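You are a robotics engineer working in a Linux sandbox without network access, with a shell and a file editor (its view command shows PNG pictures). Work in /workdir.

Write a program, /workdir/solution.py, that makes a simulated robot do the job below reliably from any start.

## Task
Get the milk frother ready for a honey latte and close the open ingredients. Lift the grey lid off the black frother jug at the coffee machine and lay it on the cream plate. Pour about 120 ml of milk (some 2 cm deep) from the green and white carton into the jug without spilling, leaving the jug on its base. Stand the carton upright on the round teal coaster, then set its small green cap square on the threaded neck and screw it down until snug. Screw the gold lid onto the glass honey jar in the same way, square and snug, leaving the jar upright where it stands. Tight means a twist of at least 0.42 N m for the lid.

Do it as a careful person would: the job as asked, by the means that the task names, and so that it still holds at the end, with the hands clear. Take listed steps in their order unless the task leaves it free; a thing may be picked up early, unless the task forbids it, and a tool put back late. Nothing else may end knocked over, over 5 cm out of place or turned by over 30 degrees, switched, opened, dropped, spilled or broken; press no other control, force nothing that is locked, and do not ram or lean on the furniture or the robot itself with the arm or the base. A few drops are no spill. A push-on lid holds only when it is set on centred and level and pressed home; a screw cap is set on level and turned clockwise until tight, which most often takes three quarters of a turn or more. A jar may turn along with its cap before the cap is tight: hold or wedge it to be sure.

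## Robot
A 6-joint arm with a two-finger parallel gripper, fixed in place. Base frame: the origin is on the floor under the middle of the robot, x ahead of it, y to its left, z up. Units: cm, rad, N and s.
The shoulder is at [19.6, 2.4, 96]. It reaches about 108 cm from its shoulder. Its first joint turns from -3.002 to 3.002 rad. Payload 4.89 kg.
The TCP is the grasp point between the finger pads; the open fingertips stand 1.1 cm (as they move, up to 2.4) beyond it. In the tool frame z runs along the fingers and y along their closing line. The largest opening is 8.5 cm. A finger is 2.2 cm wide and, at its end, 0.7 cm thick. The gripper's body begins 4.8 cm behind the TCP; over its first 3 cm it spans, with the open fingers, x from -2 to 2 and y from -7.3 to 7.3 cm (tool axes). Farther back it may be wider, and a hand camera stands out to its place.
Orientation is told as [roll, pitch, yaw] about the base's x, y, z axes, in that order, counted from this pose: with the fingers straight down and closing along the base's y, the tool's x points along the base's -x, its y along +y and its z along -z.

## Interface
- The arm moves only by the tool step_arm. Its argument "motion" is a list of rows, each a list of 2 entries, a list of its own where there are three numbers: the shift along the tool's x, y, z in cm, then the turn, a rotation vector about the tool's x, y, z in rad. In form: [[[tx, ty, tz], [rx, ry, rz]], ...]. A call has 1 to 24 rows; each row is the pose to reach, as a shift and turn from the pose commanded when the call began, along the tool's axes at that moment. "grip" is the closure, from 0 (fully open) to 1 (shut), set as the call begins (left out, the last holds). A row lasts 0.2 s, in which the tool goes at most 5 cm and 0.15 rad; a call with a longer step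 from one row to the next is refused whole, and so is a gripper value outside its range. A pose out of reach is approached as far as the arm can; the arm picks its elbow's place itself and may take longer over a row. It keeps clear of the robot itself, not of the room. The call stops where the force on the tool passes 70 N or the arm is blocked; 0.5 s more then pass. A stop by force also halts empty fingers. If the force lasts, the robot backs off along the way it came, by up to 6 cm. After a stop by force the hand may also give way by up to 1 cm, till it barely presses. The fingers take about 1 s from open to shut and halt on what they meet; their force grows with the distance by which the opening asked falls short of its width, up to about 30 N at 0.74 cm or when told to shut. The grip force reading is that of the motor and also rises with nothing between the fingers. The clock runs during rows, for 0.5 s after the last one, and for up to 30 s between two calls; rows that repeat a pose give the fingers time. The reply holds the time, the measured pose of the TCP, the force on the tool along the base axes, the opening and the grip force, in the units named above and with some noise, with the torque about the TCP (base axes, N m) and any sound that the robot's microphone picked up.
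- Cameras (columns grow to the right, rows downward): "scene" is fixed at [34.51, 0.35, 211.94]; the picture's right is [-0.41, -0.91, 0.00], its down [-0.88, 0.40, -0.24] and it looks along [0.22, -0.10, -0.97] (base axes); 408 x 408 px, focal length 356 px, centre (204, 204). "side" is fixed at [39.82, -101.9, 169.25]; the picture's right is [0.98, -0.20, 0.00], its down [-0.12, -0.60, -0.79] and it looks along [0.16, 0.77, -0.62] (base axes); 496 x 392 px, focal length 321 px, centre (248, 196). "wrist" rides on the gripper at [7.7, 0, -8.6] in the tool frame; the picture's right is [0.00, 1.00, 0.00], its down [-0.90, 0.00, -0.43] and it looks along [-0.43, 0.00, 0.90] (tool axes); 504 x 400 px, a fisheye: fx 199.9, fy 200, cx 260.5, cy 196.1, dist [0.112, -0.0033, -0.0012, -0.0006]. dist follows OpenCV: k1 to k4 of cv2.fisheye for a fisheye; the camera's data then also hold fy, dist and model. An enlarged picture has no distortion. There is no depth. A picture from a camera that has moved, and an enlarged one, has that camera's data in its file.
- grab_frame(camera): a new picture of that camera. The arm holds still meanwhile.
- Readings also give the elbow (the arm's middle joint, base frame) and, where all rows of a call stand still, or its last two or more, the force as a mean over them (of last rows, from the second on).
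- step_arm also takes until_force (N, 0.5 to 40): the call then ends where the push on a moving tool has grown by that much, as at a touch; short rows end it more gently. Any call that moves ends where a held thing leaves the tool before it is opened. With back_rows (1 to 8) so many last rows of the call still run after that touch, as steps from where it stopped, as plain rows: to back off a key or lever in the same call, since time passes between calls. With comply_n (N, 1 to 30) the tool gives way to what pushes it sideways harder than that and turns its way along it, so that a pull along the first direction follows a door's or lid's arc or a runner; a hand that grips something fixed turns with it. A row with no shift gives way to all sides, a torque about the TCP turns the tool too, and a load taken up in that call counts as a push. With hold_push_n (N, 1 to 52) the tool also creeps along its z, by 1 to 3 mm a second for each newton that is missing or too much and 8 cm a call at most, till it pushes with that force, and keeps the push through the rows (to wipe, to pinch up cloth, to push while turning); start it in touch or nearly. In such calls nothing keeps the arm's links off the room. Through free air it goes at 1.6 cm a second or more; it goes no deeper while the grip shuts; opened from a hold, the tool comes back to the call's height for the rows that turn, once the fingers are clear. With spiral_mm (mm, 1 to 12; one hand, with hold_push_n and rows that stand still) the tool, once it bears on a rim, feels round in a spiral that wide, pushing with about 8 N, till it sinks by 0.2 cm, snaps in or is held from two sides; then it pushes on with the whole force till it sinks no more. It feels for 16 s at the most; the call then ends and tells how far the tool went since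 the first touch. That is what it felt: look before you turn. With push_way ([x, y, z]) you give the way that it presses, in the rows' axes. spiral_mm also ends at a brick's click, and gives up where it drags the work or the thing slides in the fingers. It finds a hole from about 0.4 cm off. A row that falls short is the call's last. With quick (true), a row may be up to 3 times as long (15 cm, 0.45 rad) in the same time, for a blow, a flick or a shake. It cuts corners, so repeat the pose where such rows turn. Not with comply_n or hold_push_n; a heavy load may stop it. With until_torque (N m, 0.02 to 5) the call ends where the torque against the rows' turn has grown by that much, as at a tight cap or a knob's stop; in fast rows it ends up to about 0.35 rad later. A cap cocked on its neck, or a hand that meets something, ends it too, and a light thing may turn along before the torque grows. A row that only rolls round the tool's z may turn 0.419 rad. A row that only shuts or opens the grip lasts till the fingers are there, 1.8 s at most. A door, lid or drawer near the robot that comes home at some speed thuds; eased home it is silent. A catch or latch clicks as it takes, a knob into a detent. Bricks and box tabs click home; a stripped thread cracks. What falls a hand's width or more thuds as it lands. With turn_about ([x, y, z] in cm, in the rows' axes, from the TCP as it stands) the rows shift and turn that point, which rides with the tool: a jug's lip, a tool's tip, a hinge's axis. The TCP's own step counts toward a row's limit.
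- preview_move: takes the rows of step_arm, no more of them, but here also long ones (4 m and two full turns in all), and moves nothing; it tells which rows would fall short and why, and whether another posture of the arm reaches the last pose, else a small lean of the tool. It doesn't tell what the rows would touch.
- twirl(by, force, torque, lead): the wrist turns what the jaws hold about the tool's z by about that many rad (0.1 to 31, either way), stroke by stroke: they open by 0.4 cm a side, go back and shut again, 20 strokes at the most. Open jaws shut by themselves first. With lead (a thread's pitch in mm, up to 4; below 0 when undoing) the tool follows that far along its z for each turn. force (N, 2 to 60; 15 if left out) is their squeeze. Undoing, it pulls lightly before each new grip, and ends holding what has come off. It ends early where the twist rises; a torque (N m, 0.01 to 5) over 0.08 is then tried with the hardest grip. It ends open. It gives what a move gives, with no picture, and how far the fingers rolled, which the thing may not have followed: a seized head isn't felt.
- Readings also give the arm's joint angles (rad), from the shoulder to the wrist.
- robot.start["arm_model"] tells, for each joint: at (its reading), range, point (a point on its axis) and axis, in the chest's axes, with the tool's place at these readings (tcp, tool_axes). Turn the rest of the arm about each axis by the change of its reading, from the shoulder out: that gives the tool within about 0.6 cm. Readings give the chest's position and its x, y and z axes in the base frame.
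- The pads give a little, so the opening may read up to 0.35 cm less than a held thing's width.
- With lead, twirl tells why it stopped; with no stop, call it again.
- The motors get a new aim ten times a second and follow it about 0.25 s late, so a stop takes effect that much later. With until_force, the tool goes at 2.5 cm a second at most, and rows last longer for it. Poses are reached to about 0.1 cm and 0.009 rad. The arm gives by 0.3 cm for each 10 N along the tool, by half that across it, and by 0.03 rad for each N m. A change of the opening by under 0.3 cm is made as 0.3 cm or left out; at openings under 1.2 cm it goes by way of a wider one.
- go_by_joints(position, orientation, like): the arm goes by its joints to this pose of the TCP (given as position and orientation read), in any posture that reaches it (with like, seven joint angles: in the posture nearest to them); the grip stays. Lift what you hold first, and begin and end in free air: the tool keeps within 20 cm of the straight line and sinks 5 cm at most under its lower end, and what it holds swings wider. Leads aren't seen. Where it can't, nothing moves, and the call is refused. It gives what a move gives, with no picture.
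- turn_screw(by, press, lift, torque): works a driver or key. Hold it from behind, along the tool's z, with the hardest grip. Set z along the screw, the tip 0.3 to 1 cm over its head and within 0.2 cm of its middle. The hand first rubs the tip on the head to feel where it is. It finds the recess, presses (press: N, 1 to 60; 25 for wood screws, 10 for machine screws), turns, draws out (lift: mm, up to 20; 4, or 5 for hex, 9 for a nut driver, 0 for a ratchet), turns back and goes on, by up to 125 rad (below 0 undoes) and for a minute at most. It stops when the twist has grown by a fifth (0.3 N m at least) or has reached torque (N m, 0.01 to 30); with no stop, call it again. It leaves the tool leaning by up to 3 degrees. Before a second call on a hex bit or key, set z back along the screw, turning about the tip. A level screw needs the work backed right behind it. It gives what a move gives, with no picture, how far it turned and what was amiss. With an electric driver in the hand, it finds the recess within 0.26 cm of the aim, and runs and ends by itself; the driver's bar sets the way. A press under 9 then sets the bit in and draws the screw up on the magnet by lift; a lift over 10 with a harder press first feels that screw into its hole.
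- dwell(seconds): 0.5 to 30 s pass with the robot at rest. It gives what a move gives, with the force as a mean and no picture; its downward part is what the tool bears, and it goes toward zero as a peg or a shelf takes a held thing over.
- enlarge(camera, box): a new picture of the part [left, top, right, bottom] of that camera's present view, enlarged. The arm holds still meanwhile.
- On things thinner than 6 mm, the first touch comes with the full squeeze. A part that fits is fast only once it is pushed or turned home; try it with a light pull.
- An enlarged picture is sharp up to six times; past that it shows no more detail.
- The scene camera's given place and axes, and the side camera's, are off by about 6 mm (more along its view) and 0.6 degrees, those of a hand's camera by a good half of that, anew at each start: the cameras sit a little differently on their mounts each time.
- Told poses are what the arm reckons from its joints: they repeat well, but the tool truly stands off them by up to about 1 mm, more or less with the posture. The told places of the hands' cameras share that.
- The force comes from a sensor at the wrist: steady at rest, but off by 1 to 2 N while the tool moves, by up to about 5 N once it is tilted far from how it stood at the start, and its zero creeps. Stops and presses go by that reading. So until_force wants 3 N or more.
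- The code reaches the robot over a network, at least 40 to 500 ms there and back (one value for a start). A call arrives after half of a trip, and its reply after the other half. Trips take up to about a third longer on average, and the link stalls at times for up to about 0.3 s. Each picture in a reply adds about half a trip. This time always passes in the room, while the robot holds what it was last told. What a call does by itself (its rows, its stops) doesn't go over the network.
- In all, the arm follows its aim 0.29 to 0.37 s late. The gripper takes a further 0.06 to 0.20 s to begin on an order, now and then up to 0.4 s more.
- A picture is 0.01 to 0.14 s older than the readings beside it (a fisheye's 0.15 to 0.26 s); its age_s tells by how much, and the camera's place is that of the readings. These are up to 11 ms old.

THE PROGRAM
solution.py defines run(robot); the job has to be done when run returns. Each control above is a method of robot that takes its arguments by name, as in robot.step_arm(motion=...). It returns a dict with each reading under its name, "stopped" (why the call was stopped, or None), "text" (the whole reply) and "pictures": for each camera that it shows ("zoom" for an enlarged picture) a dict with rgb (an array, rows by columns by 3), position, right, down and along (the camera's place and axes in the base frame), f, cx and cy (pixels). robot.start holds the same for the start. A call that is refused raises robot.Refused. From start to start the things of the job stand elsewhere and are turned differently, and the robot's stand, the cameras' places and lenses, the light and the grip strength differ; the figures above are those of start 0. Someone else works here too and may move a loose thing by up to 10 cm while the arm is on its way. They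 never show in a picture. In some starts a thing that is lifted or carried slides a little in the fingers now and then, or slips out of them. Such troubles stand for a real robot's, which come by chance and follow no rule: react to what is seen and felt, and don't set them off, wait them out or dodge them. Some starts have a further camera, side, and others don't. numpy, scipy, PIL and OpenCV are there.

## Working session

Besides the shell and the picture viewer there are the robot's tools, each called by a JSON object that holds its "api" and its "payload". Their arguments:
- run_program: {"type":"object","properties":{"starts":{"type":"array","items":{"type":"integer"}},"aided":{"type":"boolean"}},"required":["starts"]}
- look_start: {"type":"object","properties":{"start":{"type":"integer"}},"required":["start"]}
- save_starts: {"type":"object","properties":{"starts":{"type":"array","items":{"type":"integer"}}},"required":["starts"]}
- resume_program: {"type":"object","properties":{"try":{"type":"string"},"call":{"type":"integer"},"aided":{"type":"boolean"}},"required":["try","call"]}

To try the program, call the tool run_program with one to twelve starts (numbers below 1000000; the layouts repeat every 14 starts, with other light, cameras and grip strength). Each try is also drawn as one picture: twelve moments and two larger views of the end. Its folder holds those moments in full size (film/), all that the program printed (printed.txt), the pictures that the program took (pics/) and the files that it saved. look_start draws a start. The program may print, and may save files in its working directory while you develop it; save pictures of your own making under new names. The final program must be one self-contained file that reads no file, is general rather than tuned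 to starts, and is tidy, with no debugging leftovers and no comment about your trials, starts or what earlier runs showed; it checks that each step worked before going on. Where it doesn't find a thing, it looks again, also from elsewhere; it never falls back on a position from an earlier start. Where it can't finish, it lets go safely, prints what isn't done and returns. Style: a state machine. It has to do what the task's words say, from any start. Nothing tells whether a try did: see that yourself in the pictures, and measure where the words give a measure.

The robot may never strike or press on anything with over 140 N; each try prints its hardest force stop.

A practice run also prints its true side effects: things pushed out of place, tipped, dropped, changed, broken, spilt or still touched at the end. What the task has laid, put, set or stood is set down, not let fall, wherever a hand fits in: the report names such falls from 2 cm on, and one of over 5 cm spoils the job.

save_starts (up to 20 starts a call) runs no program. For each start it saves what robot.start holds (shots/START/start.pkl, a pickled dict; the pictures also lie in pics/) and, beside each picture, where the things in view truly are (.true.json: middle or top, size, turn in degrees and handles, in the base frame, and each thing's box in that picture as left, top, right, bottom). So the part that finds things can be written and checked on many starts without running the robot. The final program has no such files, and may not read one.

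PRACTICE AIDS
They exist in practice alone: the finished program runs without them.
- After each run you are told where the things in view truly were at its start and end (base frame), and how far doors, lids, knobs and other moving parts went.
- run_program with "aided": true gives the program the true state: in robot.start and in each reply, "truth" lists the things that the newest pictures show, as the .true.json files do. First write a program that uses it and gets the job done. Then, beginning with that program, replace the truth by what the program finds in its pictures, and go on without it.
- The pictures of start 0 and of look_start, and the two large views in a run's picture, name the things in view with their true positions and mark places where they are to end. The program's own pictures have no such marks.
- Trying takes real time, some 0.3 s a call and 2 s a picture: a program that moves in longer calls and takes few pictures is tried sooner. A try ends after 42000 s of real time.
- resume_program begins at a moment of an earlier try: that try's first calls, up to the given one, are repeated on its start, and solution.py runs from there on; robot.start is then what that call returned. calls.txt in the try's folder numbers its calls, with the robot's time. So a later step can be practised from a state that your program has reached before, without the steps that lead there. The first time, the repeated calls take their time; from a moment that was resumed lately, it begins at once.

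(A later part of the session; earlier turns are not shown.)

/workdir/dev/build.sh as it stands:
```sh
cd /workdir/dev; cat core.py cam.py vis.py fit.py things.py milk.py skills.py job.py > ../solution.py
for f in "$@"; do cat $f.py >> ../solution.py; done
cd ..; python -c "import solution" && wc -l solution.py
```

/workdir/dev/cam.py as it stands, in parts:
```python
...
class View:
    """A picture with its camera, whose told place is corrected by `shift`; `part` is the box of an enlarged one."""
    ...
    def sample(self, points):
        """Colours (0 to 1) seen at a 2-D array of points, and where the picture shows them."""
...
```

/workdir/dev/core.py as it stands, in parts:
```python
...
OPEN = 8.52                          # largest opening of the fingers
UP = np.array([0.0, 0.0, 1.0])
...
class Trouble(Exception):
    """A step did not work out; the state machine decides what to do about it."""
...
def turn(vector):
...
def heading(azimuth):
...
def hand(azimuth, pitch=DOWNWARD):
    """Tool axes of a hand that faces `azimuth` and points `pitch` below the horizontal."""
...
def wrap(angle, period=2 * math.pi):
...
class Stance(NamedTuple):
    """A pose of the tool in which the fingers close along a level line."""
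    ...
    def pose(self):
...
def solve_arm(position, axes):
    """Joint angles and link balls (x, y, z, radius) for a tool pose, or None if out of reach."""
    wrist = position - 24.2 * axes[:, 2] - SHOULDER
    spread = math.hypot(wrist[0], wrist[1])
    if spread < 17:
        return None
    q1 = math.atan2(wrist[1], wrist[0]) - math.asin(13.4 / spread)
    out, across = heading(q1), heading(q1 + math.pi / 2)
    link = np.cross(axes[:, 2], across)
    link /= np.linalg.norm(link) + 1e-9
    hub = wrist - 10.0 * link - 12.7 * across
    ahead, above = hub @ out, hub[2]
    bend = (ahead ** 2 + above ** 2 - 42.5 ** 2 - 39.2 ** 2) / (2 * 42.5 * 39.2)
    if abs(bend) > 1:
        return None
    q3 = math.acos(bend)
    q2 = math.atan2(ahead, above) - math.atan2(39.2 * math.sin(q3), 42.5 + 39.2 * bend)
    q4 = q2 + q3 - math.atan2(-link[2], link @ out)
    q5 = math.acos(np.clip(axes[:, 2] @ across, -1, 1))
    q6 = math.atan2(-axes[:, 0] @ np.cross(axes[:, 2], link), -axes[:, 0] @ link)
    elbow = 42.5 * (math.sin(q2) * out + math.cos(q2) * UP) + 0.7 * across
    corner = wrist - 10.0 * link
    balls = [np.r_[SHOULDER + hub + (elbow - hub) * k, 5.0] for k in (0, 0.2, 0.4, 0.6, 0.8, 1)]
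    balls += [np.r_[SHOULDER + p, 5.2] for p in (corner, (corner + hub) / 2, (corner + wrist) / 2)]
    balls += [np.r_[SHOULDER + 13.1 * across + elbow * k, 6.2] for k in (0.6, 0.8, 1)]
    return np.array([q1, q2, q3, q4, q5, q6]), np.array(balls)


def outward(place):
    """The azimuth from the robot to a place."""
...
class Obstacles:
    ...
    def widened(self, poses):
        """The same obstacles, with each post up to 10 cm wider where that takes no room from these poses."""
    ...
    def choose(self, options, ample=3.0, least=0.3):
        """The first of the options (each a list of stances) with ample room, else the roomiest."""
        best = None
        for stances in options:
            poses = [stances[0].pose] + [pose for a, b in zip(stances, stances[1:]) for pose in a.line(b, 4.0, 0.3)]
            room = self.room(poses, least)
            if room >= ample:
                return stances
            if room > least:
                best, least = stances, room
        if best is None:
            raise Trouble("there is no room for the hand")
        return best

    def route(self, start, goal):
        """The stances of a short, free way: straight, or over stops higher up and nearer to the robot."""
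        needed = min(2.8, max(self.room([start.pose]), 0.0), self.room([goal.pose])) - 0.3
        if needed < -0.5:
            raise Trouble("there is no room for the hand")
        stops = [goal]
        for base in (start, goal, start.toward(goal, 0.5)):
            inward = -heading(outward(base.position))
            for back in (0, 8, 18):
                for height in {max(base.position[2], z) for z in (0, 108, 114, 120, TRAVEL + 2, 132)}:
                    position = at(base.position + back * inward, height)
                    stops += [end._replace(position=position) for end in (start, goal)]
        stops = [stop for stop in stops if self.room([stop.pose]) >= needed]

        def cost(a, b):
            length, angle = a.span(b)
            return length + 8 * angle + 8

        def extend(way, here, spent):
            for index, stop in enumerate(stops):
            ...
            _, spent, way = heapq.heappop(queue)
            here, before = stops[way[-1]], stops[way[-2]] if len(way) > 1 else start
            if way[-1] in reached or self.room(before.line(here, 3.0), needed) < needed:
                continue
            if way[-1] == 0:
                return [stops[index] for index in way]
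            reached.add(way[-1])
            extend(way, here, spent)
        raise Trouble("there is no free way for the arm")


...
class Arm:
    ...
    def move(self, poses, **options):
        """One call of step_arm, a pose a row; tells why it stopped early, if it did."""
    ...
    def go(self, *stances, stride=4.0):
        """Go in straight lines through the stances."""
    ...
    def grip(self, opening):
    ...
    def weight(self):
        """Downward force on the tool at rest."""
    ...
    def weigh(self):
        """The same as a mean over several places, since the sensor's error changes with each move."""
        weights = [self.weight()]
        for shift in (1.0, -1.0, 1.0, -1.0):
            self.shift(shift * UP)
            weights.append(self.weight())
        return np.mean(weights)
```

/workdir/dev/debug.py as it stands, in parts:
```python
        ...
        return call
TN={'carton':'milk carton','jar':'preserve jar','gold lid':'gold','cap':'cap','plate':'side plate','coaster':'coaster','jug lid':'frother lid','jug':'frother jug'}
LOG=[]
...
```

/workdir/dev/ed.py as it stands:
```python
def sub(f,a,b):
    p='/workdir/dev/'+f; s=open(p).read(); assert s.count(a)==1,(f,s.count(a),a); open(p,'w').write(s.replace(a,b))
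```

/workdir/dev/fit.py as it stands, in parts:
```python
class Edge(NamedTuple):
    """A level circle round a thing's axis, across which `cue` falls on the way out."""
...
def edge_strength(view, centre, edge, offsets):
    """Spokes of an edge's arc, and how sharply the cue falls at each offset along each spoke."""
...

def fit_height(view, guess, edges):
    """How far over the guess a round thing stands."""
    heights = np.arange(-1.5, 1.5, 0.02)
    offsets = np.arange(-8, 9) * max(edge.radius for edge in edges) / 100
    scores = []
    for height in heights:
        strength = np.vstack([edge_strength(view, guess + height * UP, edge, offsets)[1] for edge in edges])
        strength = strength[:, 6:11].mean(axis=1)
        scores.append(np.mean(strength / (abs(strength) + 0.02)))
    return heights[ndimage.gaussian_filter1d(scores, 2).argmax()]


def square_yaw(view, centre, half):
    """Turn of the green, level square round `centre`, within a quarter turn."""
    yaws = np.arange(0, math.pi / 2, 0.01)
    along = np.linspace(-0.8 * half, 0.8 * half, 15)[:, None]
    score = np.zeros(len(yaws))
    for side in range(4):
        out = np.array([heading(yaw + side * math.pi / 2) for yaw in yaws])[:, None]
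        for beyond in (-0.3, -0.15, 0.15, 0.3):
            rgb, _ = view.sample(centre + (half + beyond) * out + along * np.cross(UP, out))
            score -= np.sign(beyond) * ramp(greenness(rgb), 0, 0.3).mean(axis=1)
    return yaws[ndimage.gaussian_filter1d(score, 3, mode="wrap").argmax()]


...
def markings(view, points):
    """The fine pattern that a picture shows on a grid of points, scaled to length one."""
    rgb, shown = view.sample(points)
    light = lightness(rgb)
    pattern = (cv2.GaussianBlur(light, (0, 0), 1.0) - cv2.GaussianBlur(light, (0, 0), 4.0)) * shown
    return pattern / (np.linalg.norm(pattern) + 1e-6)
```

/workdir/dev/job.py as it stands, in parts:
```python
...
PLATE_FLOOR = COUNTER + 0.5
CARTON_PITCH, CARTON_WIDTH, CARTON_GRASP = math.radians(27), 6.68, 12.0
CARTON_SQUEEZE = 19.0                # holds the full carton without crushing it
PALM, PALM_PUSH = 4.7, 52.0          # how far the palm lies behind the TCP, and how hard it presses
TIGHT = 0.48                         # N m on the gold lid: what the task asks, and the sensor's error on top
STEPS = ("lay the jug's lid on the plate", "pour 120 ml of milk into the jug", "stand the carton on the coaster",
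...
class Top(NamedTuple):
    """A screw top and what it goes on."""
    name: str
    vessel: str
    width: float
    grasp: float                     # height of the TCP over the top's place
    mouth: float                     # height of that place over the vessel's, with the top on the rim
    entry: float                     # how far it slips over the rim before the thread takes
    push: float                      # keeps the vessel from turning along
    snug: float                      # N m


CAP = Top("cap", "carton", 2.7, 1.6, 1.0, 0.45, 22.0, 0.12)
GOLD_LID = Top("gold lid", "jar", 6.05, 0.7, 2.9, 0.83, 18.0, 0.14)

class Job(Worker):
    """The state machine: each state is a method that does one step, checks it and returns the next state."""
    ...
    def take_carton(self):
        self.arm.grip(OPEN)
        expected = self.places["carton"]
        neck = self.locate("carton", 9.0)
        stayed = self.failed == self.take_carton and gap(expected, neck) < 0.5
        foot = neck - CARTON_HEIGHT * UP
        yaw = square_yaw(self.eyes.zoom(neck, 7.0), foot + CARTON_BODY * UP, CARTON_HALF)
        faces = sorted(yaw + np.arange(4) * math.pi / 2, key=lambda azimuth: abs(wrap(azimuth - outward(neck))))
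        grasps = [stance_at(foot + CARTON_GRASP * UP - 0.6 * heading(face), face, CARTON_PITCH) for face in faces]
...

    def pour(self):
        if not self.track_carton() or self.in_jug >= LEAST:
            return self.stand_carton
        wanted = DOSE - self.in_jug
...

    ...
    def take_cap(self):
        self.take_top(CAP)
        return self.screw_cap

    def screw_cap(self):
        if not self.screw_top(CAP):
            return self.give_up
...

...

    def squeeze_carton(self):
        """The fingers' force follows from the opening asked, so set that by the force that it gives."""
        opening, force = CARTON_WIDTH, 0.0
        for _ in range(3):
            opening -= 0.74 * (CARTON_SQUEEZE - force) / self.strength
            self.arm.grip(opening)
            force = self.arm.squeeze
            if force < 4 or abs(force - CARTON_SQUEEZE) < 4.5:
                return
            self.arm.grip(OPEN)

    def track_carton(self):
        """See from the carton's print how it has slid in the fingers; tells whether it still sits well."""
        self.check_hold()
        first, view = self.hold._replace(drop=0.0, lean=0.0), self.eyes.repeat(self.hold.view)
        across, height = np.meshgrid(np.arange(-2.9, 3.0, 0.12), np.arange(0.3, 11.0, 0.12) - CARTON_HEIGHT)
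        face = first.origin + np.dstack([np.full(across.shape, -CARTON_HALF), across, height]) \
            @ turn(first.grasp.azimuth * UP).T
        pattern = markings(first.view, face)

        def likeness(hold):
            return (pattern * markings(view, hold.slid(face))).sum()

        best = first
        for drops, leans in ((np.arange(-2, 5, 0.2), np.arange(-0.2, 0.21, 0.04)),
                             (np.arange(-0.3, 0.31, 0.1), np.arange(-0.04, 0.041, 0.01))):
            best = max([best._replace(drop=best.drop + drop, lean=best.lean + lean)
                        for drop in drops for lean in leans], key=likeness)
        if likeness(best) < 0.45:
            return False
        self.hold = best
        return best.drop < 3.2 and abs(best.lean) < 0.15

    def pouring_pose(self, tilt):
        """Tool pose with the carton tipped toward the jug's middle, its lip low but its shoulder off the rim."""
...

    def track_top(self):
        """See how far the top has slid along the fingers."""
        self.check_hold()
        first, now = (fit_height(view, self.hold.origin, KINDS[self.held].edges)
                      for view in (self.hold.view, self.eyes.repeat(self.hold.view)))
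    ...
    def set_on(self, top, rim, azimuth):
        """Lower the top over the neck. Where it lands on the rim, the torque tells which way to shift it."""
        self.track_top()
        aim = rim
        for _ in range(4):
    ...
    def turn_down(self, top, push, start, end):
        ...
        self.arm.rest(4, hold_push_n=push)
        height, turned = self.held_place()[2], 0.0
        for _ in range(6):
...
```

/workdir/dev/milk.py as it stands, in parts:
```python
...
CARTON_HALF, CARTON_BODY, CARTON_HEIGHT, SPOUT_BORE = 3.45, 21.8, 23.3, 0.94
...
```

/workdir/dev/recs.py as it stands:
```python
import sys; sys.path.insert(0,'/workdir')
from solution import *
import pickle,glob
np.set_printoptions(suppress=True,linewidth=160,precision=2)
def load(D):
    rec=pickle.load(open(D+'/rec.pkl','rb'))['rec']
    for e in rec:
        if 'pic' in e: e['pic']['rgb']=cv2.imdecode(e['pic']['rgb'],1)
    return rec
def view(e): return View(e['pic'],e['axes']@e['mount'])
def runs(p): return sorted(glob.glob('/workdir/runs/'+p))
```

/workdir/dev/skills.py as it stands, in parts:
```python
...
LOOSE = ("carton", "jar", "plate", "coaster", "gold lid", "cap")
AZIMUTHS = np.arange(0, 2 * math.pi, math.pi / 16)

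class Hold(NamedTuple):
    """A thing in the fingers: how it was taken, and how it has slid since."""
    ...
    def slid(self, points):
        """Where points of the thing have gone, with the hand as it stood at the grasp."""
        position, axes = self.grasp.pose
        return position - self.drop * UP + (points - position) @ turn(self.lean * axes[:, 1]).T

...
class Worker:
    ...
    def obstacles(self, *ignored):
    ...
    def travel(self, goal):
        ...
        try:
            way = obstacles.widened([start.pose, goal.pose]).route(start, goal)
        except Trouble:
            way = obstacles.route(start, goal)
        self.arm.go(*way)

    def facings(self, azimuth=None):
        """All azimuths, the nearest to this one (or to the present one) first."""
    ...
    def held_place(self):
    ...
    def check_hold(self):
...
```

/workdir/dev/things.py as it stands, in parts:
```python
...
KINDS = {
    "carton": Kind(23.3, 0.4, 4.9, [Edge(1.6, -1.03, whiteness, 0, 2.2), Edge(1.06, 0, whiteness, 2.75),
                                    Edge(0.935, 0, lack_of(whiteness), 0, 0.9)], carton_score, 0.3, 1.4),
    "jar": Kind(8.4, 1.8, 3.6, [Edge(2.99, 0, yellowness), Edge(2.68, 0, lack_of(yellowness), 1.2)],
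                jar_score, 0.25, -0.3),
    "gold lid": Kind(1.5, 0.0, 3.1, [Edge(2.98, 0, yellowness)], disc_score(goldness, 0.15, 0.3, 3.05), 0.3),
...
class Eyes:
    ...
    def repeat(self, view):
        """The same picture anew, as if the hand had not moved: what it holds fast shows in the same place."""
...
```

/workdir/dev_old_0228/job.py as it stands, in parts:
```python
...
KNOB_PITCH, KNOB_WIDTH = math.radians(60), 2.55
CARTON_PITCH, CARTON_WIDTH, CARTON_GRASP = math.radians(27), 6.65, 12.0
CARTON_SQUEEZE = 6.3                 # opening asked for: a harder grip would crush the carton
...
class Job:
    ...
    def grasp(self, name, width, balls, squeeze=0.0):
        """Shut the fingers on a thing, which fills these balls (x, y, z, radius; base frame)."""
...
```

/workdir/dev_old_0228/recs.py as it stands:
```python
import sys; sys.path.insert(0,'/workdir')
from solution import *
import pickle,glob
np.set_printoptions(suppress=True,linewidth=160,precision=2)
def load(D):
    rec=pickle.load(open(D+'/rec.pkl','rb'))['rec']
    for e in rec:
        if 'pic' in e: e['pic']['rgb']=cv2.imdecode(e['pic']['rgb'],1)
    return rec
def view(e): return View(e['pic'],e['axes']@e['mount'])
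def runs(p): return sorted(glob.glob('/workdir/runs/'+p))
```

```bash
cd /workdir && python - <<'EOF'
import re
s=open('dev/pics.py').read()
print(s)
EOF
python dev/pics.py 6 230 019_start38:103,113,117,121,125,140 019_start40:101,112,116,123 019_start39:take_hold,repeat; python dev/dump.py 019_start41 50 75 | cut -c1-120; python - <<'EOF'
import pickle,numpy as np
rec=pickle.load(open('/workdir/runs/019_start41/rec.pkl','rb'))['rec']
for e in rec[48:70]:
    if 'joint angles' in e['reply']: print(e['n'],e['reply']['joint angles'])
EOF
```

```text
import pickle,sys,cv2,numpy as np
cols,S=int(sys.argv[1]),int(sys.argv[2]); ims=[]
for a in sys.argv[3:]:
    d,ns=a.split(':'); rec=pickle.load(open('/workdir/runs/'+d+'/rec.pkl','rb'))['rec']
    for e in rec:
        if 'pic' in e and (str(e['n']) in ns.split(',') or e['by'][1] in ns.split(',')):
            im=cv2.imdecode(e['pic']['rgb'],1)[:,:,::-1]; k=S/max(im.shape[:2]); im=cv2.resize(im,None,fx=k,fy=k,interpolation=cv2.INTER_AREA)
            c=np.zeros((S,S,3),np.uint8); c[:im.shape[0],:im.shape[1]]=im[:S,:S]; cv2.putText(c,'%s %d %s'%(d.split('start')[-1],e['n'],e['by'][1]),(2,12),0,.4,(0,0,255)); ims.append(c)
while len(ims)%cols: ims.append(np.zeros_like(ims[0]))
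cv2.imwrite('/workdir/dev/m.png',np.vstack([np.hstack(ims[i:i+cols]) for i in range(0,len(ims),cols)]))

019_start41
50 shift 4 t86.7 | 47.86 -31.06 107.59 q2.81 F 0.3 -1.2 0.6 T-0.24 w8.51 g0    
51 weight 2 t87.8 | 47.86 -31.06 107.59 q2.81 F -0.0 -1.4 0.6 T-0.30 w8.51 g0    
52 shift 4 t89.3 | 47.88 -31.07 108.65 q2.81 F 0.0 -1.0 0.1 T-0.24 w8.51 g0    
53 weight 2 t90.4 | 47.88 -31.07 108.64 q2.81 F -0.2 -1.2 0.1 T-0.31 w8.51 g0    
54 shift 4 t91.9 | 47.88 -31.07 107.68 q2.80 F 0.0 -1.4 0.8 T-0.26 w8.51 g0    
55 weight 2 t93.0 | 47.88 -31.06 107.68 q2.80 F -0.2 -1.4 0.9 T-0.29 w8.51 g0    
56 pic take_carton
57 go 8 t95.3 | 39.78 -31.27 103.48 q2.74 F 0.1 -1.0 0.9 T-0.22 w8.51 g0    
58 grip 2 grip=0.26 t97.0 | 39.82 -31.33 103.53 q2.74 F 0.7 -2.0 1.3 T-0.25 w6.62 g20    
59 pic take_hold
60 shift 7 t99.6 | 39.83 -31.27 109.56 q2.74 F 0.3 -1.3 -6.0 T-0.29 w6.59 g20 d0.00   
61 weight 2 t100.7 | 39.83 -31.26 109.56 q2.74 F -0.0 -1.4 -6.2 T-0.29 w6.59 g20 d0.00   
62 shift 4 t102.2 | 39.84 -31.34 110.54 q2.75 F 0.8 -1.6 -6.1 T-0.30 w6.59 g20 d0.00   
63 weight 2 t103.3 | 39.84 -31.34 110.54 q2.75 F 0.0 -1.4 -6.2 T-0.28 w6.59 g20 d0.00   
64 shift 4 t104.8 | 39.87 -31.35 109.53 q2.75 F -0.2 -1.6 -5.9 T-0.28 w6.59 g20 d0.00   
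65 weight 2 t105.8 | 39.86 -31.35 109.54 q2.75 F -0.2 -1.4 -5.8 T-0.27 w6.59 g20 d0.00   
66 shift 4 t107.3 | 39.87 -31.26 110.54 q2.75 F -0.2 -1.6 -6.1 T-0.31 w6.59 g20 d0.00   
67 weight 2 t108.5 | 39.87 -31.26 110.53 q2.75 F -0.1 -1.7 -6.0 T-0.36 w6.59 g20 d0.00   
68 shift 4 t110.0 | 39.83 -31.28 109.53 q2.75 F 0.1 -1.2 -5.5 T-0.25 w6.59 g20 d0.00   
69 weight 2 t111.0 | 39.83 -31.28 109.53 q2.75 F -0.1 -1.1 -5.4 T-0.22 w6.59 g20 d0.00   
70 pic repeat
71 relax 2 t114.2 | 39.83 -31.28 109.53 q2.75 F -0.1 -0.9 -5.2 T-0.21 w6.59 g20 d-0.00   
72 shift 9 t116.7 | 39.83 -31.33 117.51 q2.75 F -0.3 -1.3 -6.2 T-0.28 w6.59 g21 d-0.00   
73 pic repeat
74 relax 2 t119.7 | 39.83 -31.33 117.50 q2.75 F 0.0 -1.4 -5.8 T-0.29 w6.59 g21 d-0.00   
75 shift 9 t122.2 | 39.84 -31.40 125.47 q2.75 F -0.2 -1.4 -6.3 T-0.28 w6.59 g20 d-0.00   
49 [-0.641, 0.62, 0.0, 1.019, 0.641, 2.15, 2.806]
50 [-0.641, 0.621, 0.0, 1.042, 0.663, 2.15, 2.806]
51 [-0.641, 0.621, 0.0, 1.042, 0.663, 2.15, 2.806]
52 [-0.641, 0.62, 0.0, 1.019, 0.639, 2.15, 2.806]
53 [-0.641, 0.62, 0.0, 1.019, 0.639, 2.15, 2.806]
54 [-0.642, 0.62, 0.0, 1.04, 0.663, 2.147, 2.798]
55 [-0.642, 0.62, 0.0, 1.04, 0.663, 2.147, 2.798]
57 [-0.723, 0.457, 0.0, 1.408, 0.901, 2.213, 2.744]
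58 [-0.723, 0.457, 0.0, 1.407, 0.899, 2.215, 2.744]
60 [-0.723, 0.424, 0.0, 1.299, 0.759, 2.213, 2.744]
61 [-0.723, 0.424, 0.0, 1.299, 0.759, 2.213, 2.744]
62 [-0.721, 0.422, 0.0, 1.278, 0.733, 2.217, 2.751]
63 [-0.721, 0.422, 0.0, 1.278, 0.733, 2.217, 2.751]
64 [-0.721, 0.426, 0.0, 1.297, 0.757, 2.217, 2.751]
65 [-0.721, 0.426, 0.0, 1.297, 0.757, 2.217, 2.751]
66 [-0.721, 0.426, 0.0, 1.274, 0.726, 2.217, 2.754]
67 [-0.721, 0.426, 0.0, 1.274, 0.726, 2.217, 2.754]
68 [-0.721, 0.428, 0.0, 1.297, 0.752, 2.218, 2.752]
69 [-0.721, 0.428, 0.0, 1.297, 0.752, 2.218, 2.752]
```

View /workdir/dev/m.png

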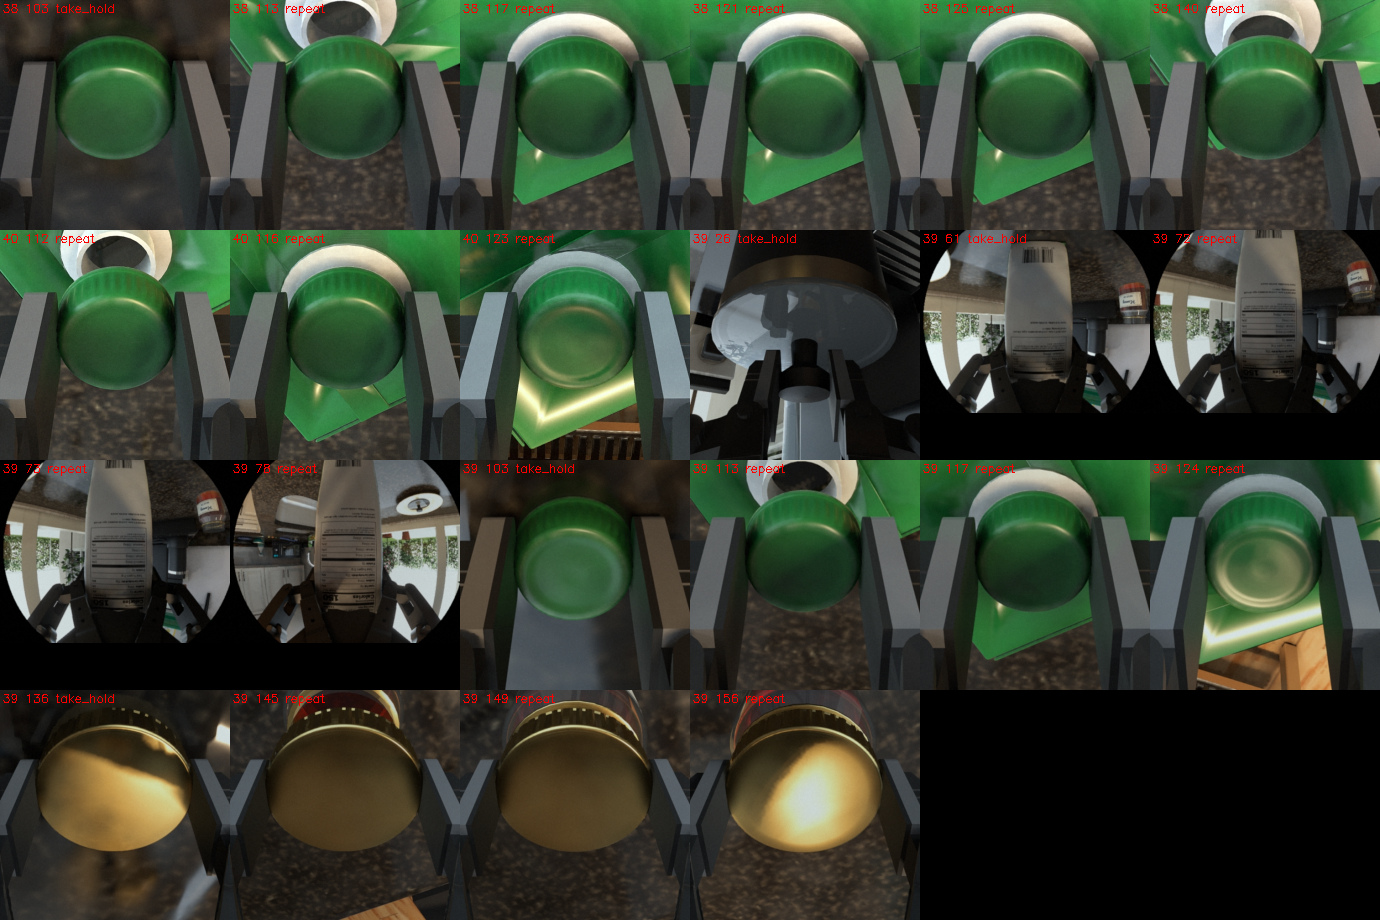

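```bash
cd /workdir/dev && cat > t19.py <<'EOF'
from recs import *
E={'cap':[[Edge(1.35,-0.95,greenness,0,0.85)],[Edge(1.35,-0.95,greenness,0,0.85),Edge(1.29,0,lightness,2.3,either=True)]],'gold lid':[KINDS['gold lid'].edges,[Edge(2.98,0,yellowness,2.0)]]}
for D in runs('019*')+runs('015*'):
    rec=load(D)
    for name,key in (('cap','cap'),('gold lid','gold')):
        es=[e for e in rec if 'pic' in e and e['snap']['held']==name and e['by'][1] in('repeat','screw_top','take_top')]
        if '019' in D and es:
            ref=rec[es[0]['snap']['hold']['n']-1]; origin=es[0]['snap']['hold']['origin']
        elif es:
            ref=es.pop(0); origin=ref['places'][name]
        if not es: continue
        v0=view(ref); z0=ref['truth'][key]['centre'][2]-ref['tcp'][2]; out=[]
        for e in es[:5]:
            if abs(e['pic']['f']-ref['pic']['f'])>1: continue
            v=View(dict(ref['pic'],rgb=e['pic']['rgb']),v0.shift)
            out.append('%.2f:%s'%(z0-(e['truth'][key]['centre'][2]-e['tcp'][2]),'/'.join('%.2f'%(fit_height(v0,origin,ed)-fit_height(v,origin,ed)) for ed in E[name])))
        print(D[-2:],name,*out)
for D in runs('019*'):
    rec=load(D)
    es=[e for e in rec if e['state']=='stand_carton']
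    for e in es:
        if e['by'][1]=='grip':
            s=e['snap']; print(D[-2:],'coaster err',s['places']['coaster'][:2]-e['truth']['coaster']['centre'][:2],'carton est',s['places']['carton'],'true',e['truth']['milk carton']['centre'],'before',es[es.index(e)-1]['truth']['milk carton'],es[es.index(e)-1]['snap']['hold']['drop'],es[es.index(e)-1]['snap']['hold']['lean'])
EOF
python t19.py
```

```text
38 cap 0.15:0.00/-0.02 0.08:0.02/0.04 0.07:0.02/0.04 0.09:0.02/0.04 0.08:0.02/0.04
39 cap 0.35:0.30/0.28 0.29:0.30/0.26 0.26:0.26/0.20
39 gold lid 0.04:0.02/0.00 0.06:-0.02/-0.04 0.07:-0.06/-0.04
40 cap 0.06:0.02/0.00 0.02:0.00/0.02 0.05:0.02/0.02
28 cap 0.01:0.00/-0.04
28 gold lid -0.69:-0.66/-0.66
29 cap 0.21:0.18/0.16
30 cap 0.00:0.02/0.00
30 gold lid -0.20:-0.28/-0.24
31 cap 0.04:0.00/-0.02
31 gold lid 0.08:-0.04/-0.02
32 cap -0.01:0.00/0.00
32 gold lid 0.10:-0.02/-0.04
33 cap 0.09:0.00/0.00
33 gold lid 0.00:-0.06/-0.02
35 cap 0.16:0.18/0.20
37 cap 0.08:0.08/0.06
38 coaster err [-0.18  0.19] carton est [ 37.44 -58.61 115.65] true [37.6, -58.7, 103.9] before {'name': 'milk carton', 'centre': [37.6, -58.7, 104.0], 'size': [6.9, 6.9, 23.3], 'yaw': 29.0, 'tilt': 0, 'foot_top_z': [92.3, 115.6]} -3.885780586188048e-16 3.469446951953614e-17
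39 coaster err [-0.38 -0.  ] carton est [ 52.03 -44.09 115.65] true [52.0, -44.0, 103.9] before {'name': 'milk carton', 'centre': [52.1, -44.1, 104.0], 'size': [6.9, 6.9, 23.3], 'yaw': 136.0, 'tilt': 1, 'foot_top_z': [92.3, 115.7]} 4.099999999999998 -0.049999999999999975
40 coaster err [-0.02  0.18] carton est [ 36.89 -48.18 115.47] true [36.5, -47.5, 103.9] before {'name': 'milk carton', 'centre': [36.9, -48.2, 104.1], 'size': [6.9, 6.9, 23.3], 'yaw': -57.0, 'tilt': 3, 'foot_top_z': [92.2, 115.9]} 0.2999999999999993 -0.05999999999999998
```

```bash
cd /workdir/dev && cat > t20.py <<'EOF'
from recs import *
for D in runs(sys.argv[1]):
    rec=pickle.load(open(D+'/rec.pkl','rb'))['rec']; line=''; last=None
    for e,f in zip(rec,rec[1:]):
        h=f['snap']['hold']
        if not h or h['name']!='carton' or e['snap']['held']!='carton': continue
        r=e['reply']; t=e['truth']['milk carton']
        if 'position' in r: P=np.array(r['position']); A=Rotation.from_euler('xyz',r['orientation']).as_matrix()@hand(0); g=r['grip_force']
        G=Stance(*h['grasp']); c=G.position+G.pose[1]@A.T@(np.array(t['centre'])-P); d=c-(h['origin']-11.65*UP)
        cur=(round(-d[2],1),round(h['drop'],1),round(h['lean'],2),t['tilt'])
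        if last is None or abs(cur[0]-last[0])>0.25 or cur[1:3]!=last[1:3] or abs(cur[3]-last[3])>1 or 'pic' in e:
            line+='\n   %d %s/%s true drop %.1f fwd %.1f tilt %d | est %.1f %.2f g%.0f'%(e['n'],e['state'][:6],e['by'][1][:6],-d[2],d@heading(G.azimuth),t['tilt'],h['drop'],h['lean'],g); last=cur
    print(D[-2:],line)
EOF
python t20.py '019_start39'; python t20.py '019_start40'; python pics.py 5 270 019_start39:61,72,73,75,78,82,83 019_start40:61,82,83
```

```text
39 
   62 take_c/shift true drop 3.6 fwd 0.0 tilt 1 | est 0.0 0.00 g14
   72 pour/repeat true drop 3.5 fwd 0.0 tilt 1 | est 3.6 -0.02 g14
   73 stand_/repeat true drop 3.5 fwd 0.0 tilt 1 | est 3.6 -0.02 g14
   75 stand_/spot true drop 3.6 fwd 0.1 tilt 1 | est 3.6 -0.02 g14
   76 stand_/measur true drop 3.6 fwd 0.1 tilt 1 | est 3.6 -0.02 g14
   77 stand_/go true drop 4.0 fwd -0.0 tilt 1 | est 3.6 -0.02 g14
   78 stand_/repeat true drop 4.0 fwd 0.1 tilt 1 | est 4.1 -0.05 g14
40 
   59 take_c/shift true drop 0.0 fwd 0.0 tilt 0 | est 0.0 0.00 g15
   69 pour/repeat true drop -0.0 fwd 0.1 tilt 0 | est -0.0 0.00 g16
   71 pour/repeat true drop 0.0 fwd -0.0 tilt 1 | est 0.1 -0.02 g16
   72 pour/pour true drop 0.1 fwd 0.0 tilt 50 | est 0.1 -0.02 g16
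   73 pour/repeat true drop 0.1 fwd 0.0 tilt 50 | est 0.3 -0.05 g16
   74 pour/pour true drop 0.1 fwd -0.0 tilt 52 | est 0.3 -0.05 g16
   75 pour/pour true drop 0.0 fwd -0.1 tilt 3 | est 0.3 -0.05 g16
   76 stand_/repeat true drop 0.0 fwd -0.1 tilt 3 | est 0.3 -0.06 g16
   78 stand_/spot true drop 0.0 fwd 0.0 tilt 3 | est 0.3 -0.06 g15
   79 stand_/measur true drop 0.0 fwd 0.0 tilt 3 | est 0.3 -0.06 g15
   81 stand_/repeat true drop -0.0 fwd 0.0 tilt 4 | est 0.3 -0.06 g16
```

View /workdir/dev/m.png

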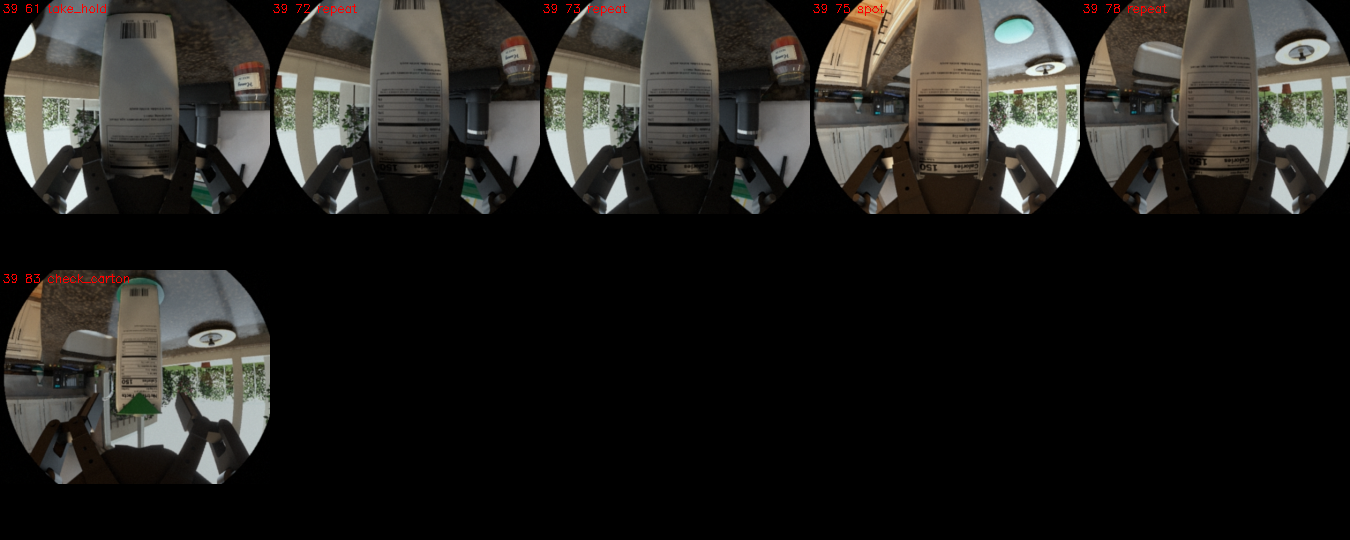

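```bash
cd /workdir/dev && cat > t21.py <<'EOF'
from recs import *
ims=[]
for D in runs('019_start4[0]')+runs('019_start38'):
    rec=load(D); es=[e for e in rec if e['by'][1]=='repeat' and e['snap']['held']=='carton']
    h=es[0]['snap']['hold']; ref=rec[h['n']-1]; v0=view(ref); first=Hold('carton',0,Stance(*h['grasp']),h['origin'],v0)
    across, height = np.meshgrid(np.arange(-2.9, 3.0, 0.12), np.arange(0.3, 11.0, 0.12) - CARTON_HEIGHT)
    face = first.origin + np.dstack([np.full(across.shape, -CARTON_HALF), across, height]) @ turn(first.grasp.azimuth * UP).T
    pat=markings(v0,face); row=[v0.sample(face)[0]]
    for e in es:
        v=View(dict(ref['pic'],rgb=e['pic']['rgb']),v0.shift); row.append(v.sample(face)[0])
        print(e['n'],*['%.2f:%.2f@%.2f'%((l,)+max(((pat*markings(v,first._replace(drop=d,lean=l).slid(face))).sum(),d) for d in np.arange(-.6,.8,.05))) for l in (-.08,-.05,-.02,0,.02,.05)])
    ims+=row
cv2.imwrite('m.png',cv2.resize(np.hstack(ims)[::-1,:,::-1]*255,None,fx=2.2,fy=2.2))
EOF
python t21.py; python dump.py '019_start*' take_carton | grep -A1 grip | grep -v pic | cut -c1-110;  python dump.py '019_start*' take_carton | grep weight | awk '{printf "%s ", $13; if (NR%10==0) print ""}'
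```

```text
69 -0.08:0.67@0.40 -0.05:0.79@0.20 -0.02:0.88@0.10 0.00:0.91@0.00 0.02:0.82@-0.15 0.05:0.56@-0.30
71 -0.08:0.65@0.40 -0.05:0.79@0.25 -0.02:0.83@0.10 0.00:0.80@0.00 0.02:0.66@-0.10 0.05:0.51@-0.30
73 -0.08:0.72@0.40 -0.05:0.77@0.30 -0.02:0.74@0.10 0.00:0.66@0.00 0.02:0.60@-0.15 0.05:0.68@-0.20
76 -0.08:0.73@0.40 -0.05:0.78@0.30 -0.02:0.74@0.10 0.00:0.67@0.00 0.02:0.60@-0.10 0.05:0.62@-0.25
81 -0.08:0.73@0.40 -0.05:0.78@0.25 -0.02:0.75@0.10 0.00:0.66@0.00 0.02:0.62@-0.10 0.05:0.67@-0.25
69 -0.08:0.30@-0.05 -0.05:0.54@0.05 -0.02:0.87@0.05 0.00:0.96@0.00 0.02:0.81@-0.10 0.05:0.41@-0.10
71 -0.08:0.23@-0.05 -0.05:0.48@0.05 -0.02:0.81@0.05 0.00:0.91@0.00 0.02:0.77@-0.10 0.05:0.37@-0.35
73 -0.08:0.24@-0.05 -0.05:0.49@0.05 -0.02:0.81@0.05 0.00:0.91@0.00 0.02:0.80@-0.10 0.05:0.38@-0.15
76 -0.08:0.23@-0.05 -0.05:0.48@0.10 -0.02:0.82@0.05 0.00:0.91@0.00 0.02:0.76@-0.10 0.05:0.37@-0.35
81 -0.08:0.31@-0.05 -0.05:0.54@0.05 -0.02:0.86@0.05 0.00:0.94@0.00 0.02:0.77@-0.10 0.05:0.35@-0.35
39 grip 2 grip=0.0 t68.2 | 64.80 -35.56 102.87 q-1.16 F 1.3 1.0 -0.9 T-0.05 w8.50 g0    
40 go 17 t72.3 | 38.51 -21.43 123.94 q-1.23 F 0.0 0.2 0.1 T0.01 w8.50 g0    
--
57 grip 2 grip=0.25 t95.8 | 38.22 -20.85 103.56 q0.35 F -2.8 1.1 3.7 T-0.02 w6.63 g18    
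--
40 grip 2 grip=0.0 t78.5 | 80.55 -33.79 102.87 q-0.17 F 1.0 0.6 -1.4 T-0.06 w8.52 g0    
41 go 15 t82.5 | 77.62 -16.62 123.84 q0.02 F -0.5 -0.2 0.0 T0.00 w8.52 g0    
--
58 grip 2 grip=0.25 t108.5 | 77.24 -17.13 103.50 q-1.77 F -1.9 5.3 -2.7 T-0.36 w6.69 g14    
59 grip 2 grip=0.0 t110.2 | 77.24 -17.13 103.50 q-1.77 F -1.1 5.0 -3.0 T-0.38 w8.52 g0    
60 grip 2 grip=0.26 t111.9 | 77.23 -17.13 103.51 q-1.77 F -1.2 4.7 -2.6 T-0.38 w6.63 g17    
--
40 grip 2 grip=0.0 t66.5 | 65.33 -44.31 102.78 q-0.19 F 0.7 1.3 0.3 T-0.08 w8.50 g0    
41 go 20 t71.2 | 56.22 4.01 123.69 q0.46 F 0.0 0.3 0.1 T0.00 w8.50 g0    
--
57 grip 2 grip=0.28 t91.4 | 55.77 4.30 103.48 q0.36 F 0.3 2.3 0.9 T-0.22 w6.70 g16    
--
40 grip 2 grip=0.0 t70.8 | 79.48 -40.54 103.26 q1.37 F -0.8 0.4 0.1 T-0.01 w8.51 g0    
41 go 18 t75.2 | 39.33 -31.13 123.83 q0.87 F 0.2 0.3 0.1 T-0.01 w8.51 g0    
--
58 grip 2 grip=0.26 t97.0 | 39.82 -31.33 103.53 q2.74 F 0.7 -2.0 1.3 T-0.25 w6.62 g20    
1.2 0.9 1.7 1.3 1.7 -6.2 -6.0 -5.5 -6.2 -5.9 
-2.8 -3.4 -2.9 -3.5 -2.8 -11.6 -12.1 -11.3 -12.1 -11.6 
1.0 0.3 0.9 0.2 0.9 -6.8 -6.7 -5.9 -6.9 -6.1 
0.9 0.5 0.6 0.1 0.9 -6.2 -6.2 -5.8 -6.0 -5.4 [ WARN:0@1.806] global loadsave.cpp:1063 imwrite_ Unsupported depth image for selected encoder is fallbacked to CV_8U.
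```

View /workdir/dev/m.png

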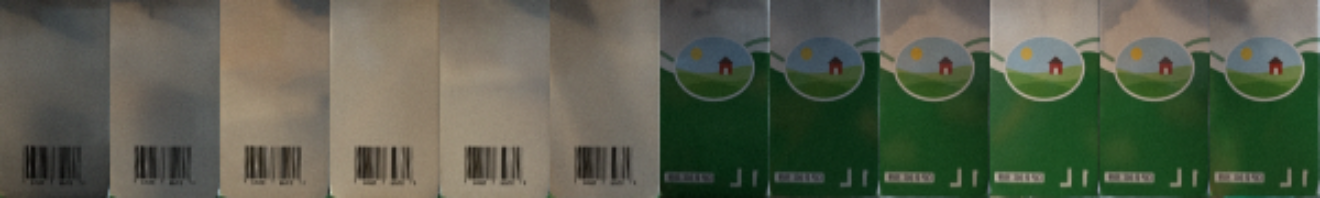

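```bash
cd /workdir/dev && cat > t22.py <<'EOF'
from recs import *
for D in runs('01[3459]*'):
    rec=pickle.load(open(D+'/rec.pkl','rb'))['rec']; o=[]
    for i,e in enumerate(rec):
        r=e['reply']
        if 'grip' in e['args'] and r['grip_force']>5:
            nx=[x['reply'] for x in rec[i+1:i+6] if 'width' in x['reply']][:2]
            o.append('%.2f>%.2f g%.1f'%(OPEN*(1-e['args']['grip']),r['width'],r['grip_force'])+(' (%s)'%' '.join('%.2f/%.0f'%(x['width'],x['grip_force']) for x in nx) if r['width']>6.2 or 5.7<r['width']<5.98 else ''))
    print(D[-11:],' | '.join(o[:5]))
EOF
python t22.py
```

```text
/013_start0 0.00>2.57 g29.4 | 0.00>6.43 g26.5 (6.41/25 6.41/25) | 0.00>2.71 g29.6
013_start11 0.00>2.57 g30.3 | 0.00>6.47 g26.2 (6.44/25 6.44/26) | 0.00>2.73 g29.6 | 0.00>6.04 g29.0
/013_start3 0.00>2.56 g43.7 | 0.00>6.09 g35.7 | 0.00>2.73 g43.9 | 0.00>6.01 g43.1
/013_start4 0.00>2.57 g43.3 | 0.00>5.83 g35.5 (8.47/0)
/014_start3 6.60>6.76 g6.3 (6.76/6 6.64/20) | 6.30>6.64 g19.5 (6.64/20 7.60/0) | 6.45>6.68 g11.3 (6.68/12 6.68/12)
015_start28 0.00>2.55 g36.7 | 6.30>6.64 g19.6 (6.64/19 6.64/20) | 0.00>2.68 g36.7 | 0.00>6.05 g37.2
015_start29 0.00>2.56 g21.0 | 6.30>6.68 g12.4 (6.68/12 6.68/12) | 0.00>2.69 g21.0
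015_start30 0.00>2.56 g43.0 | 6.30>6.64 g15.4 (6.64/16 6.64/16) | 0.00>2.68 g43.3 | 0.00>6.05 g41.8
015_start31 0.00>2.55 g25.9 | 6.30>6.64 g12.8 (6.64/14 6.64/13) | 0.00>2.73 g25.7 | 0.00>6.03 g25.7
015_start32 0.00>2.57 g43.0 | 6.30>6.60 g21.6 (6.60/21 6.60/22) | 0.00>2.69 g43.0 | 0.00>6.07 g42.3
015_start33 0.00>2.57 g20.6 | 6.30>6.68 g10.2 (6.68/10 6.68/10) | 0.00>2.72 g20.5 | 0.00>6.09 g20.7
015_start34 0.00>2.55 g25.8 | 6.30>6.68 g15.8 (6.63/15 6.63/15)
015_start35 0.00>2.56 g24.0 | 6.30>6.68 g13.1 (6.64/13 6.64/13) | 0.00>2.68 g24.0
015_start36 0.00>2.55 g35.0 | 6.30>6.65 g18.1 (6.65/18 6.65/18)
015_start37 0.00>2.56 g21.2 | 6.30>6.72 g10.4 (6.64/10 6.64/10) | 0.00>2.68 g20.3
019_start38 0.00>2.57 g44.2 | 6.36>6.63 g17.6 (6.59/17 6.59/17) | 0.00>2.73 g44.2
019_start39 0.00>2.55 g43.4 | 6.36>6.69 g14.2 (8.52/0 6.63/17) | 6.27>6.63 g16.6 (6.60/14 6.60/14) | 0.00>2.67 g43.2 | 0.00>6.03 g42.4
019_start40 0.00>2.56 g26.5 | 6.15>6.70 g16.0 (6.62/15 6.62/16) | 0.00>2.74 g26.8
019_start41 0.00>2.55 g37.3 | 6.30>6.62 g20.2 (6.59/20 6.59/20)
```

```bash
cd /workdir/dev && python - <<'EOF'
from ed import sub
s=open('job.py').read()
a=s.index('    def squeeze_carton'); b=s.index('    def pouring_pose')
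sub('job.py',s[a:b],'''    def squeeze_carton(self):
        """The fingers' force follows from the opening asked, so correct that by the force that it gives."""
        opening, force = CARTON_WIDTH + 0.14, 0.0
        for tries_left in (3, 2, 1, 0):
            opening -= (0.74 / self.strength + 0.009) * (CARTON_SQUEEZE - force)
            self.arm.grip(opening)
            force = self.arm.squeeze
            firm = force > min(CARTON_SQUEEZE - 2.0, 0.82 * self.strength) or not tries_left
            if force < 4 or firm and force < CARTON_SQUEEZE + 3.0:
                return
            self.arm.grip(OPEN)

    def track_carton(self):
        """See from the carton's print how it has slid in the fingers; tells whether it still sits well."""
        self.check_hold()
        hold, view = self.hold._replace(drop=0.0, lean=0.0), self.eyes.repeat(self.hold.view)
        cell, side, below, above = 0.06, 6, 90, 30
        across, height = np.meshgrid(np.arange(-46 - side, 47 + side), np.arange(5 - below, 183 + above))
        face = np.dstack([np.full(across.shape, -CARTON_HALF), cell * across, cell * height - CARTON_HEIGHT])
        face = hold.origin + face @ turn(hold.grasp.azimuth * UP).T
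        pattern = markings(hold.view, face)[below:-above, side:-side]
        matches = []
        for lean in np.arange(-20, 21) / 100:
            seen = markings(view, hold._replace(lean=lean).slid(face))
            _, likeness, _, (_, row) = cv2.minMaxLoc(cv2.matchTemplate(seen, pattern, cv2.TM_CCOEFF_NORMED))
            matches.append((likeness - 0.5 * abs(lean - self.hold.lean), cell * (below - row), lean))
        likeness, drop, lean = max(matches)
        if likeness < 0.45:
            return False
        self.hold = hold._replace(drop=drop, lean=lean)
        return drop < 3.2 and abs(lean) < 0.15

''')
sub('job.py','CARTON_SQUEEZE = 19.0 ','CARTON_SQUEEZE = 22.0 ')
sub('job.py','CARTON_WIDTH, CARTON_GRASP = math.radians(27), 6.68','CARTON_WIDTH, CARTON_GRASP = math.radians(27), 6.65')
sub('job.py','CARTON_WIDTH + 0.14','CARTON_WIDTH + 0.15')
sub('skills.py','return position - self.drop * UP + (points - position) @ turn','return position + (points - self.drop * UP - position) @ turn')
sub('fit.py','''on a grid of points, scaled to length one."""''','''on a grid of points."""''')
sub('fit.py','''    pattern = (cv2.GaussianBlur(light, (0, 0), 1.0) - cv2.GaussianBlur(light, (0, 0), 4.0)) * shown
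    return pattern / (np.linalg.norm(pattern) + 1e-6)
''','''    return (cv2.GaussianBlur(light, (0, 0), 2.0) - cv2.GaussianBlur(light, (0, 0), 8.0)) * shown
''')
sub('job.py','''    snug: float                      # N m

''','''    snug: float                      # N m
    edge: Edge                       # shows against any background while it is held

''')
sub('job.py','22.0, 0.12)','22.0, 0.12, Edge(1.35, -0.95, greenness, 0, 0.85))')
sub('job.py','18.0, 0.14)','18.0, 0.14, Edge(2.98, 0, yellowness, 2.0))')
sub('job.py','def track_top(self):','def track_top(self, top):')
sub('job.py','fit_height(view, self.hold.origin, KINDS[self.held].edges)','fit_height(view, self.hold.origin, top.edge)')
sub('job.py','''        self.track_top()
        aim = rim''','''        self.track_top(top)
        aim = rim''')
sub('job.py','''            self.track_top()
            if rim''','''            self.track_top(top)
            if rim''')
sub('job.py','''                self.track_top()
                return turned > 3.0 and height - self.held_place()[2] > 0.1''','''                return turned > 3.0 and height - self.arm.position[2] > 0.1''')
sub('job.py','height, turned = self.held_place()[2], 0.0','height, turned = self.arm.position[2], 0.0')
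s=open('fit.py').read(); a=s.index('def fit_height'); b=s.index('def square_yaw')
sub('fit.py',s[a:b],'''def fit_height(view, guess, edge):
    """How far over the guess a round thing stands."""
    heights = np.arange(-1.5, 1.5, 0.02)
    offsets = np.arange(-8, 9) * edge.radius / 100
    strength = np.array([edge_strength(view, guess + height * UP, edge, offsets)[1][:, 6:11].mean(axis=1)
                         for height in heights])
    return heights[ndimage.gaussian_filter1d((strength / (abs(strength) + 0.02)).mean(axis=1), 2).argmax()]


''')
sub('core.py','''        """The same as a mean over several places, since the sensor's error changes with each move."""
        weights = [self.weight()]
''','''        """The same as a mean after moves up and down, since the sensor's error changes with each move."""
        weights = []
''')
sub('job.py','''key=lambda azimuth: abs(wrap(azimuth - outward(neck))))''','''key=lambda face: abs(wrap(face - outward(neck) - 0.6)))''')
sub('core.py','''    def route(self, start, goal):
        """The stances of a short, free way: straight, or over stops higher up and nearer to the robot."""''','''    def route(self, start, goal, pitch=0.0):
        """The stances of a short, free way: straight, or over stops that are higher up, nearer to the robot
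        and at least as steep as `pitch`."""''')
sub('core.py','stops += [end._replace(position=position) for end in (start, goal)]','stops += [Stance(position, end.azimuth, max(end.pitch, pitch)) for end in (start, goal)]')
sub('skills.py','''        try:
            way = obstacles.widened([start.pose, goal.pose]).route(start, goal)
        except Trouble:
            way = obstacles.route(start, goal)
        self.arm.go(*way)
''','''        way = obstacles.widened([start.pose, goal.pose]).route(start, goal) or obstacles.route(start, goal) \\
            or obstacles.route(start, goal, SWING_PITCH)
        if not way:
            raise Trouble("there is no free way for the arm")
        self.arm.go(*way)
''')
sub('skills.py','AZIMUTHS =','SWING_PITCH = 0.7                    # from this pitch on, the wrist can swing the hand all the way round\nAZIMUTHS =')
sub('core.py','''            raise Trouble("there is no room for the hand")
        stops = [goal]''','''            return None
        stops = [goal]''')
sub('core.py','''        raise Trouble("there is no free way for the arm")
''','''        return None
''')
sub('core.py','''and at least as steep as `pitch`."""''','''and at least as steep as `pitch`. None if there is no such way."""''')
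EOF
sh build.sh; cat > t23.py <<'EOF'
from recs import *
import time
for D in runs('01[59]*'):
    rec=load(D); out=[]
    es=[e for e in rec if e['call']=='grab_frame' and e['snap']['held']=='carton']
    if not es: continue
    if '019' in D: ref=rec[es[0]['snap']['hold']['n']-1]
    else: ref=es.pop(0)
    A=ref['axes']; az=math.atan2(-A[0,1],A[1,1]); v0=view(ref)
    job=Job.__new__(Job); job.hold=Hold('carton',0,Stance(ref['tcp'],az,CARTON_PITCH),ref['places']['carton'],v0); job.check_hold=lambda:0
    loc=lambda e:e['axes'].T@(np.array(e['truth']['milk carton']['centre'])-e['tcp'])
    for e in es[:6]:
        job.eyes=type('E',(),{'repeat':lambda s,v:View(dict(ref['pic'],rgb=e['pic']['rgb']),v0.shift)})(); t=time.time()
        ok=job.track_carton(); out.append('%.1f/%d>%.1f/%.0f%s'%(-(A@(loc(e)-loc(ref)))[2],e['truth']['milk carton']['tilt'],job.hold.drop,math.degrees(job.hold.lean),'' if ok else '!'))
    print(D[-2:],*out,'%.1fs'%(time.time()-t))
EOF
python t23.py
```

```text
1465 solution.py
28 0.1/0>0.0/0 1.4/2>1.5/-2 1.5/3>1.6/-2 0.3s
29 0.1/0>0.0/0 0.1/0>0.0/0 0.3s
30 0.0/1>0.0/0 0.1/1>0.0/-1 0.3s
31 0.1/0>0.0/0 0.1/1>0.1/0 0.3s
32 0.1/0>0.0/0 0.0/0>0.0/0 0.1/0>0.1/0 0.3s
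33 -0.0/0>0.0/-1 -0.0/0>0.2/-2 0.3s
34 0.0/0>0.0/0 0.3s
35 0.4/0>0.2/0 0.3/0>0.3/0 0.3s
36 0.4s
37 5.5/4>5.4/-1! 5.9/2>5.4/3! 0.3s
38 0.0/0>0.0/0 0.1/0>0.0/0 -0.0/49>0.0/0 0.1/0>0.0/0 0.0/0>0.0/0 0.1/0>0.0/0 0.3s
39 3.6/1>3.6/-1! 3.6/1>3.6/-1! 3.7/1>3.6/-1! 4.1/1>4.2/-2! 0.3s
40 0.0/0>0.1/-2 0.1/1>0.1/-2 0.2/50>0.1/-1 0.1/3>0.1/-2 0.1/3>0.1/-1 0.0/4>0.1/-1 0.3s
41 0.0/1>0.1/0 0.1/1>0.1/0 0.0/1>0.0/0 1.8/9>0.0/0! 2.0/4>1.9/-1 2.9/4>2.9/-3 0.3s
```

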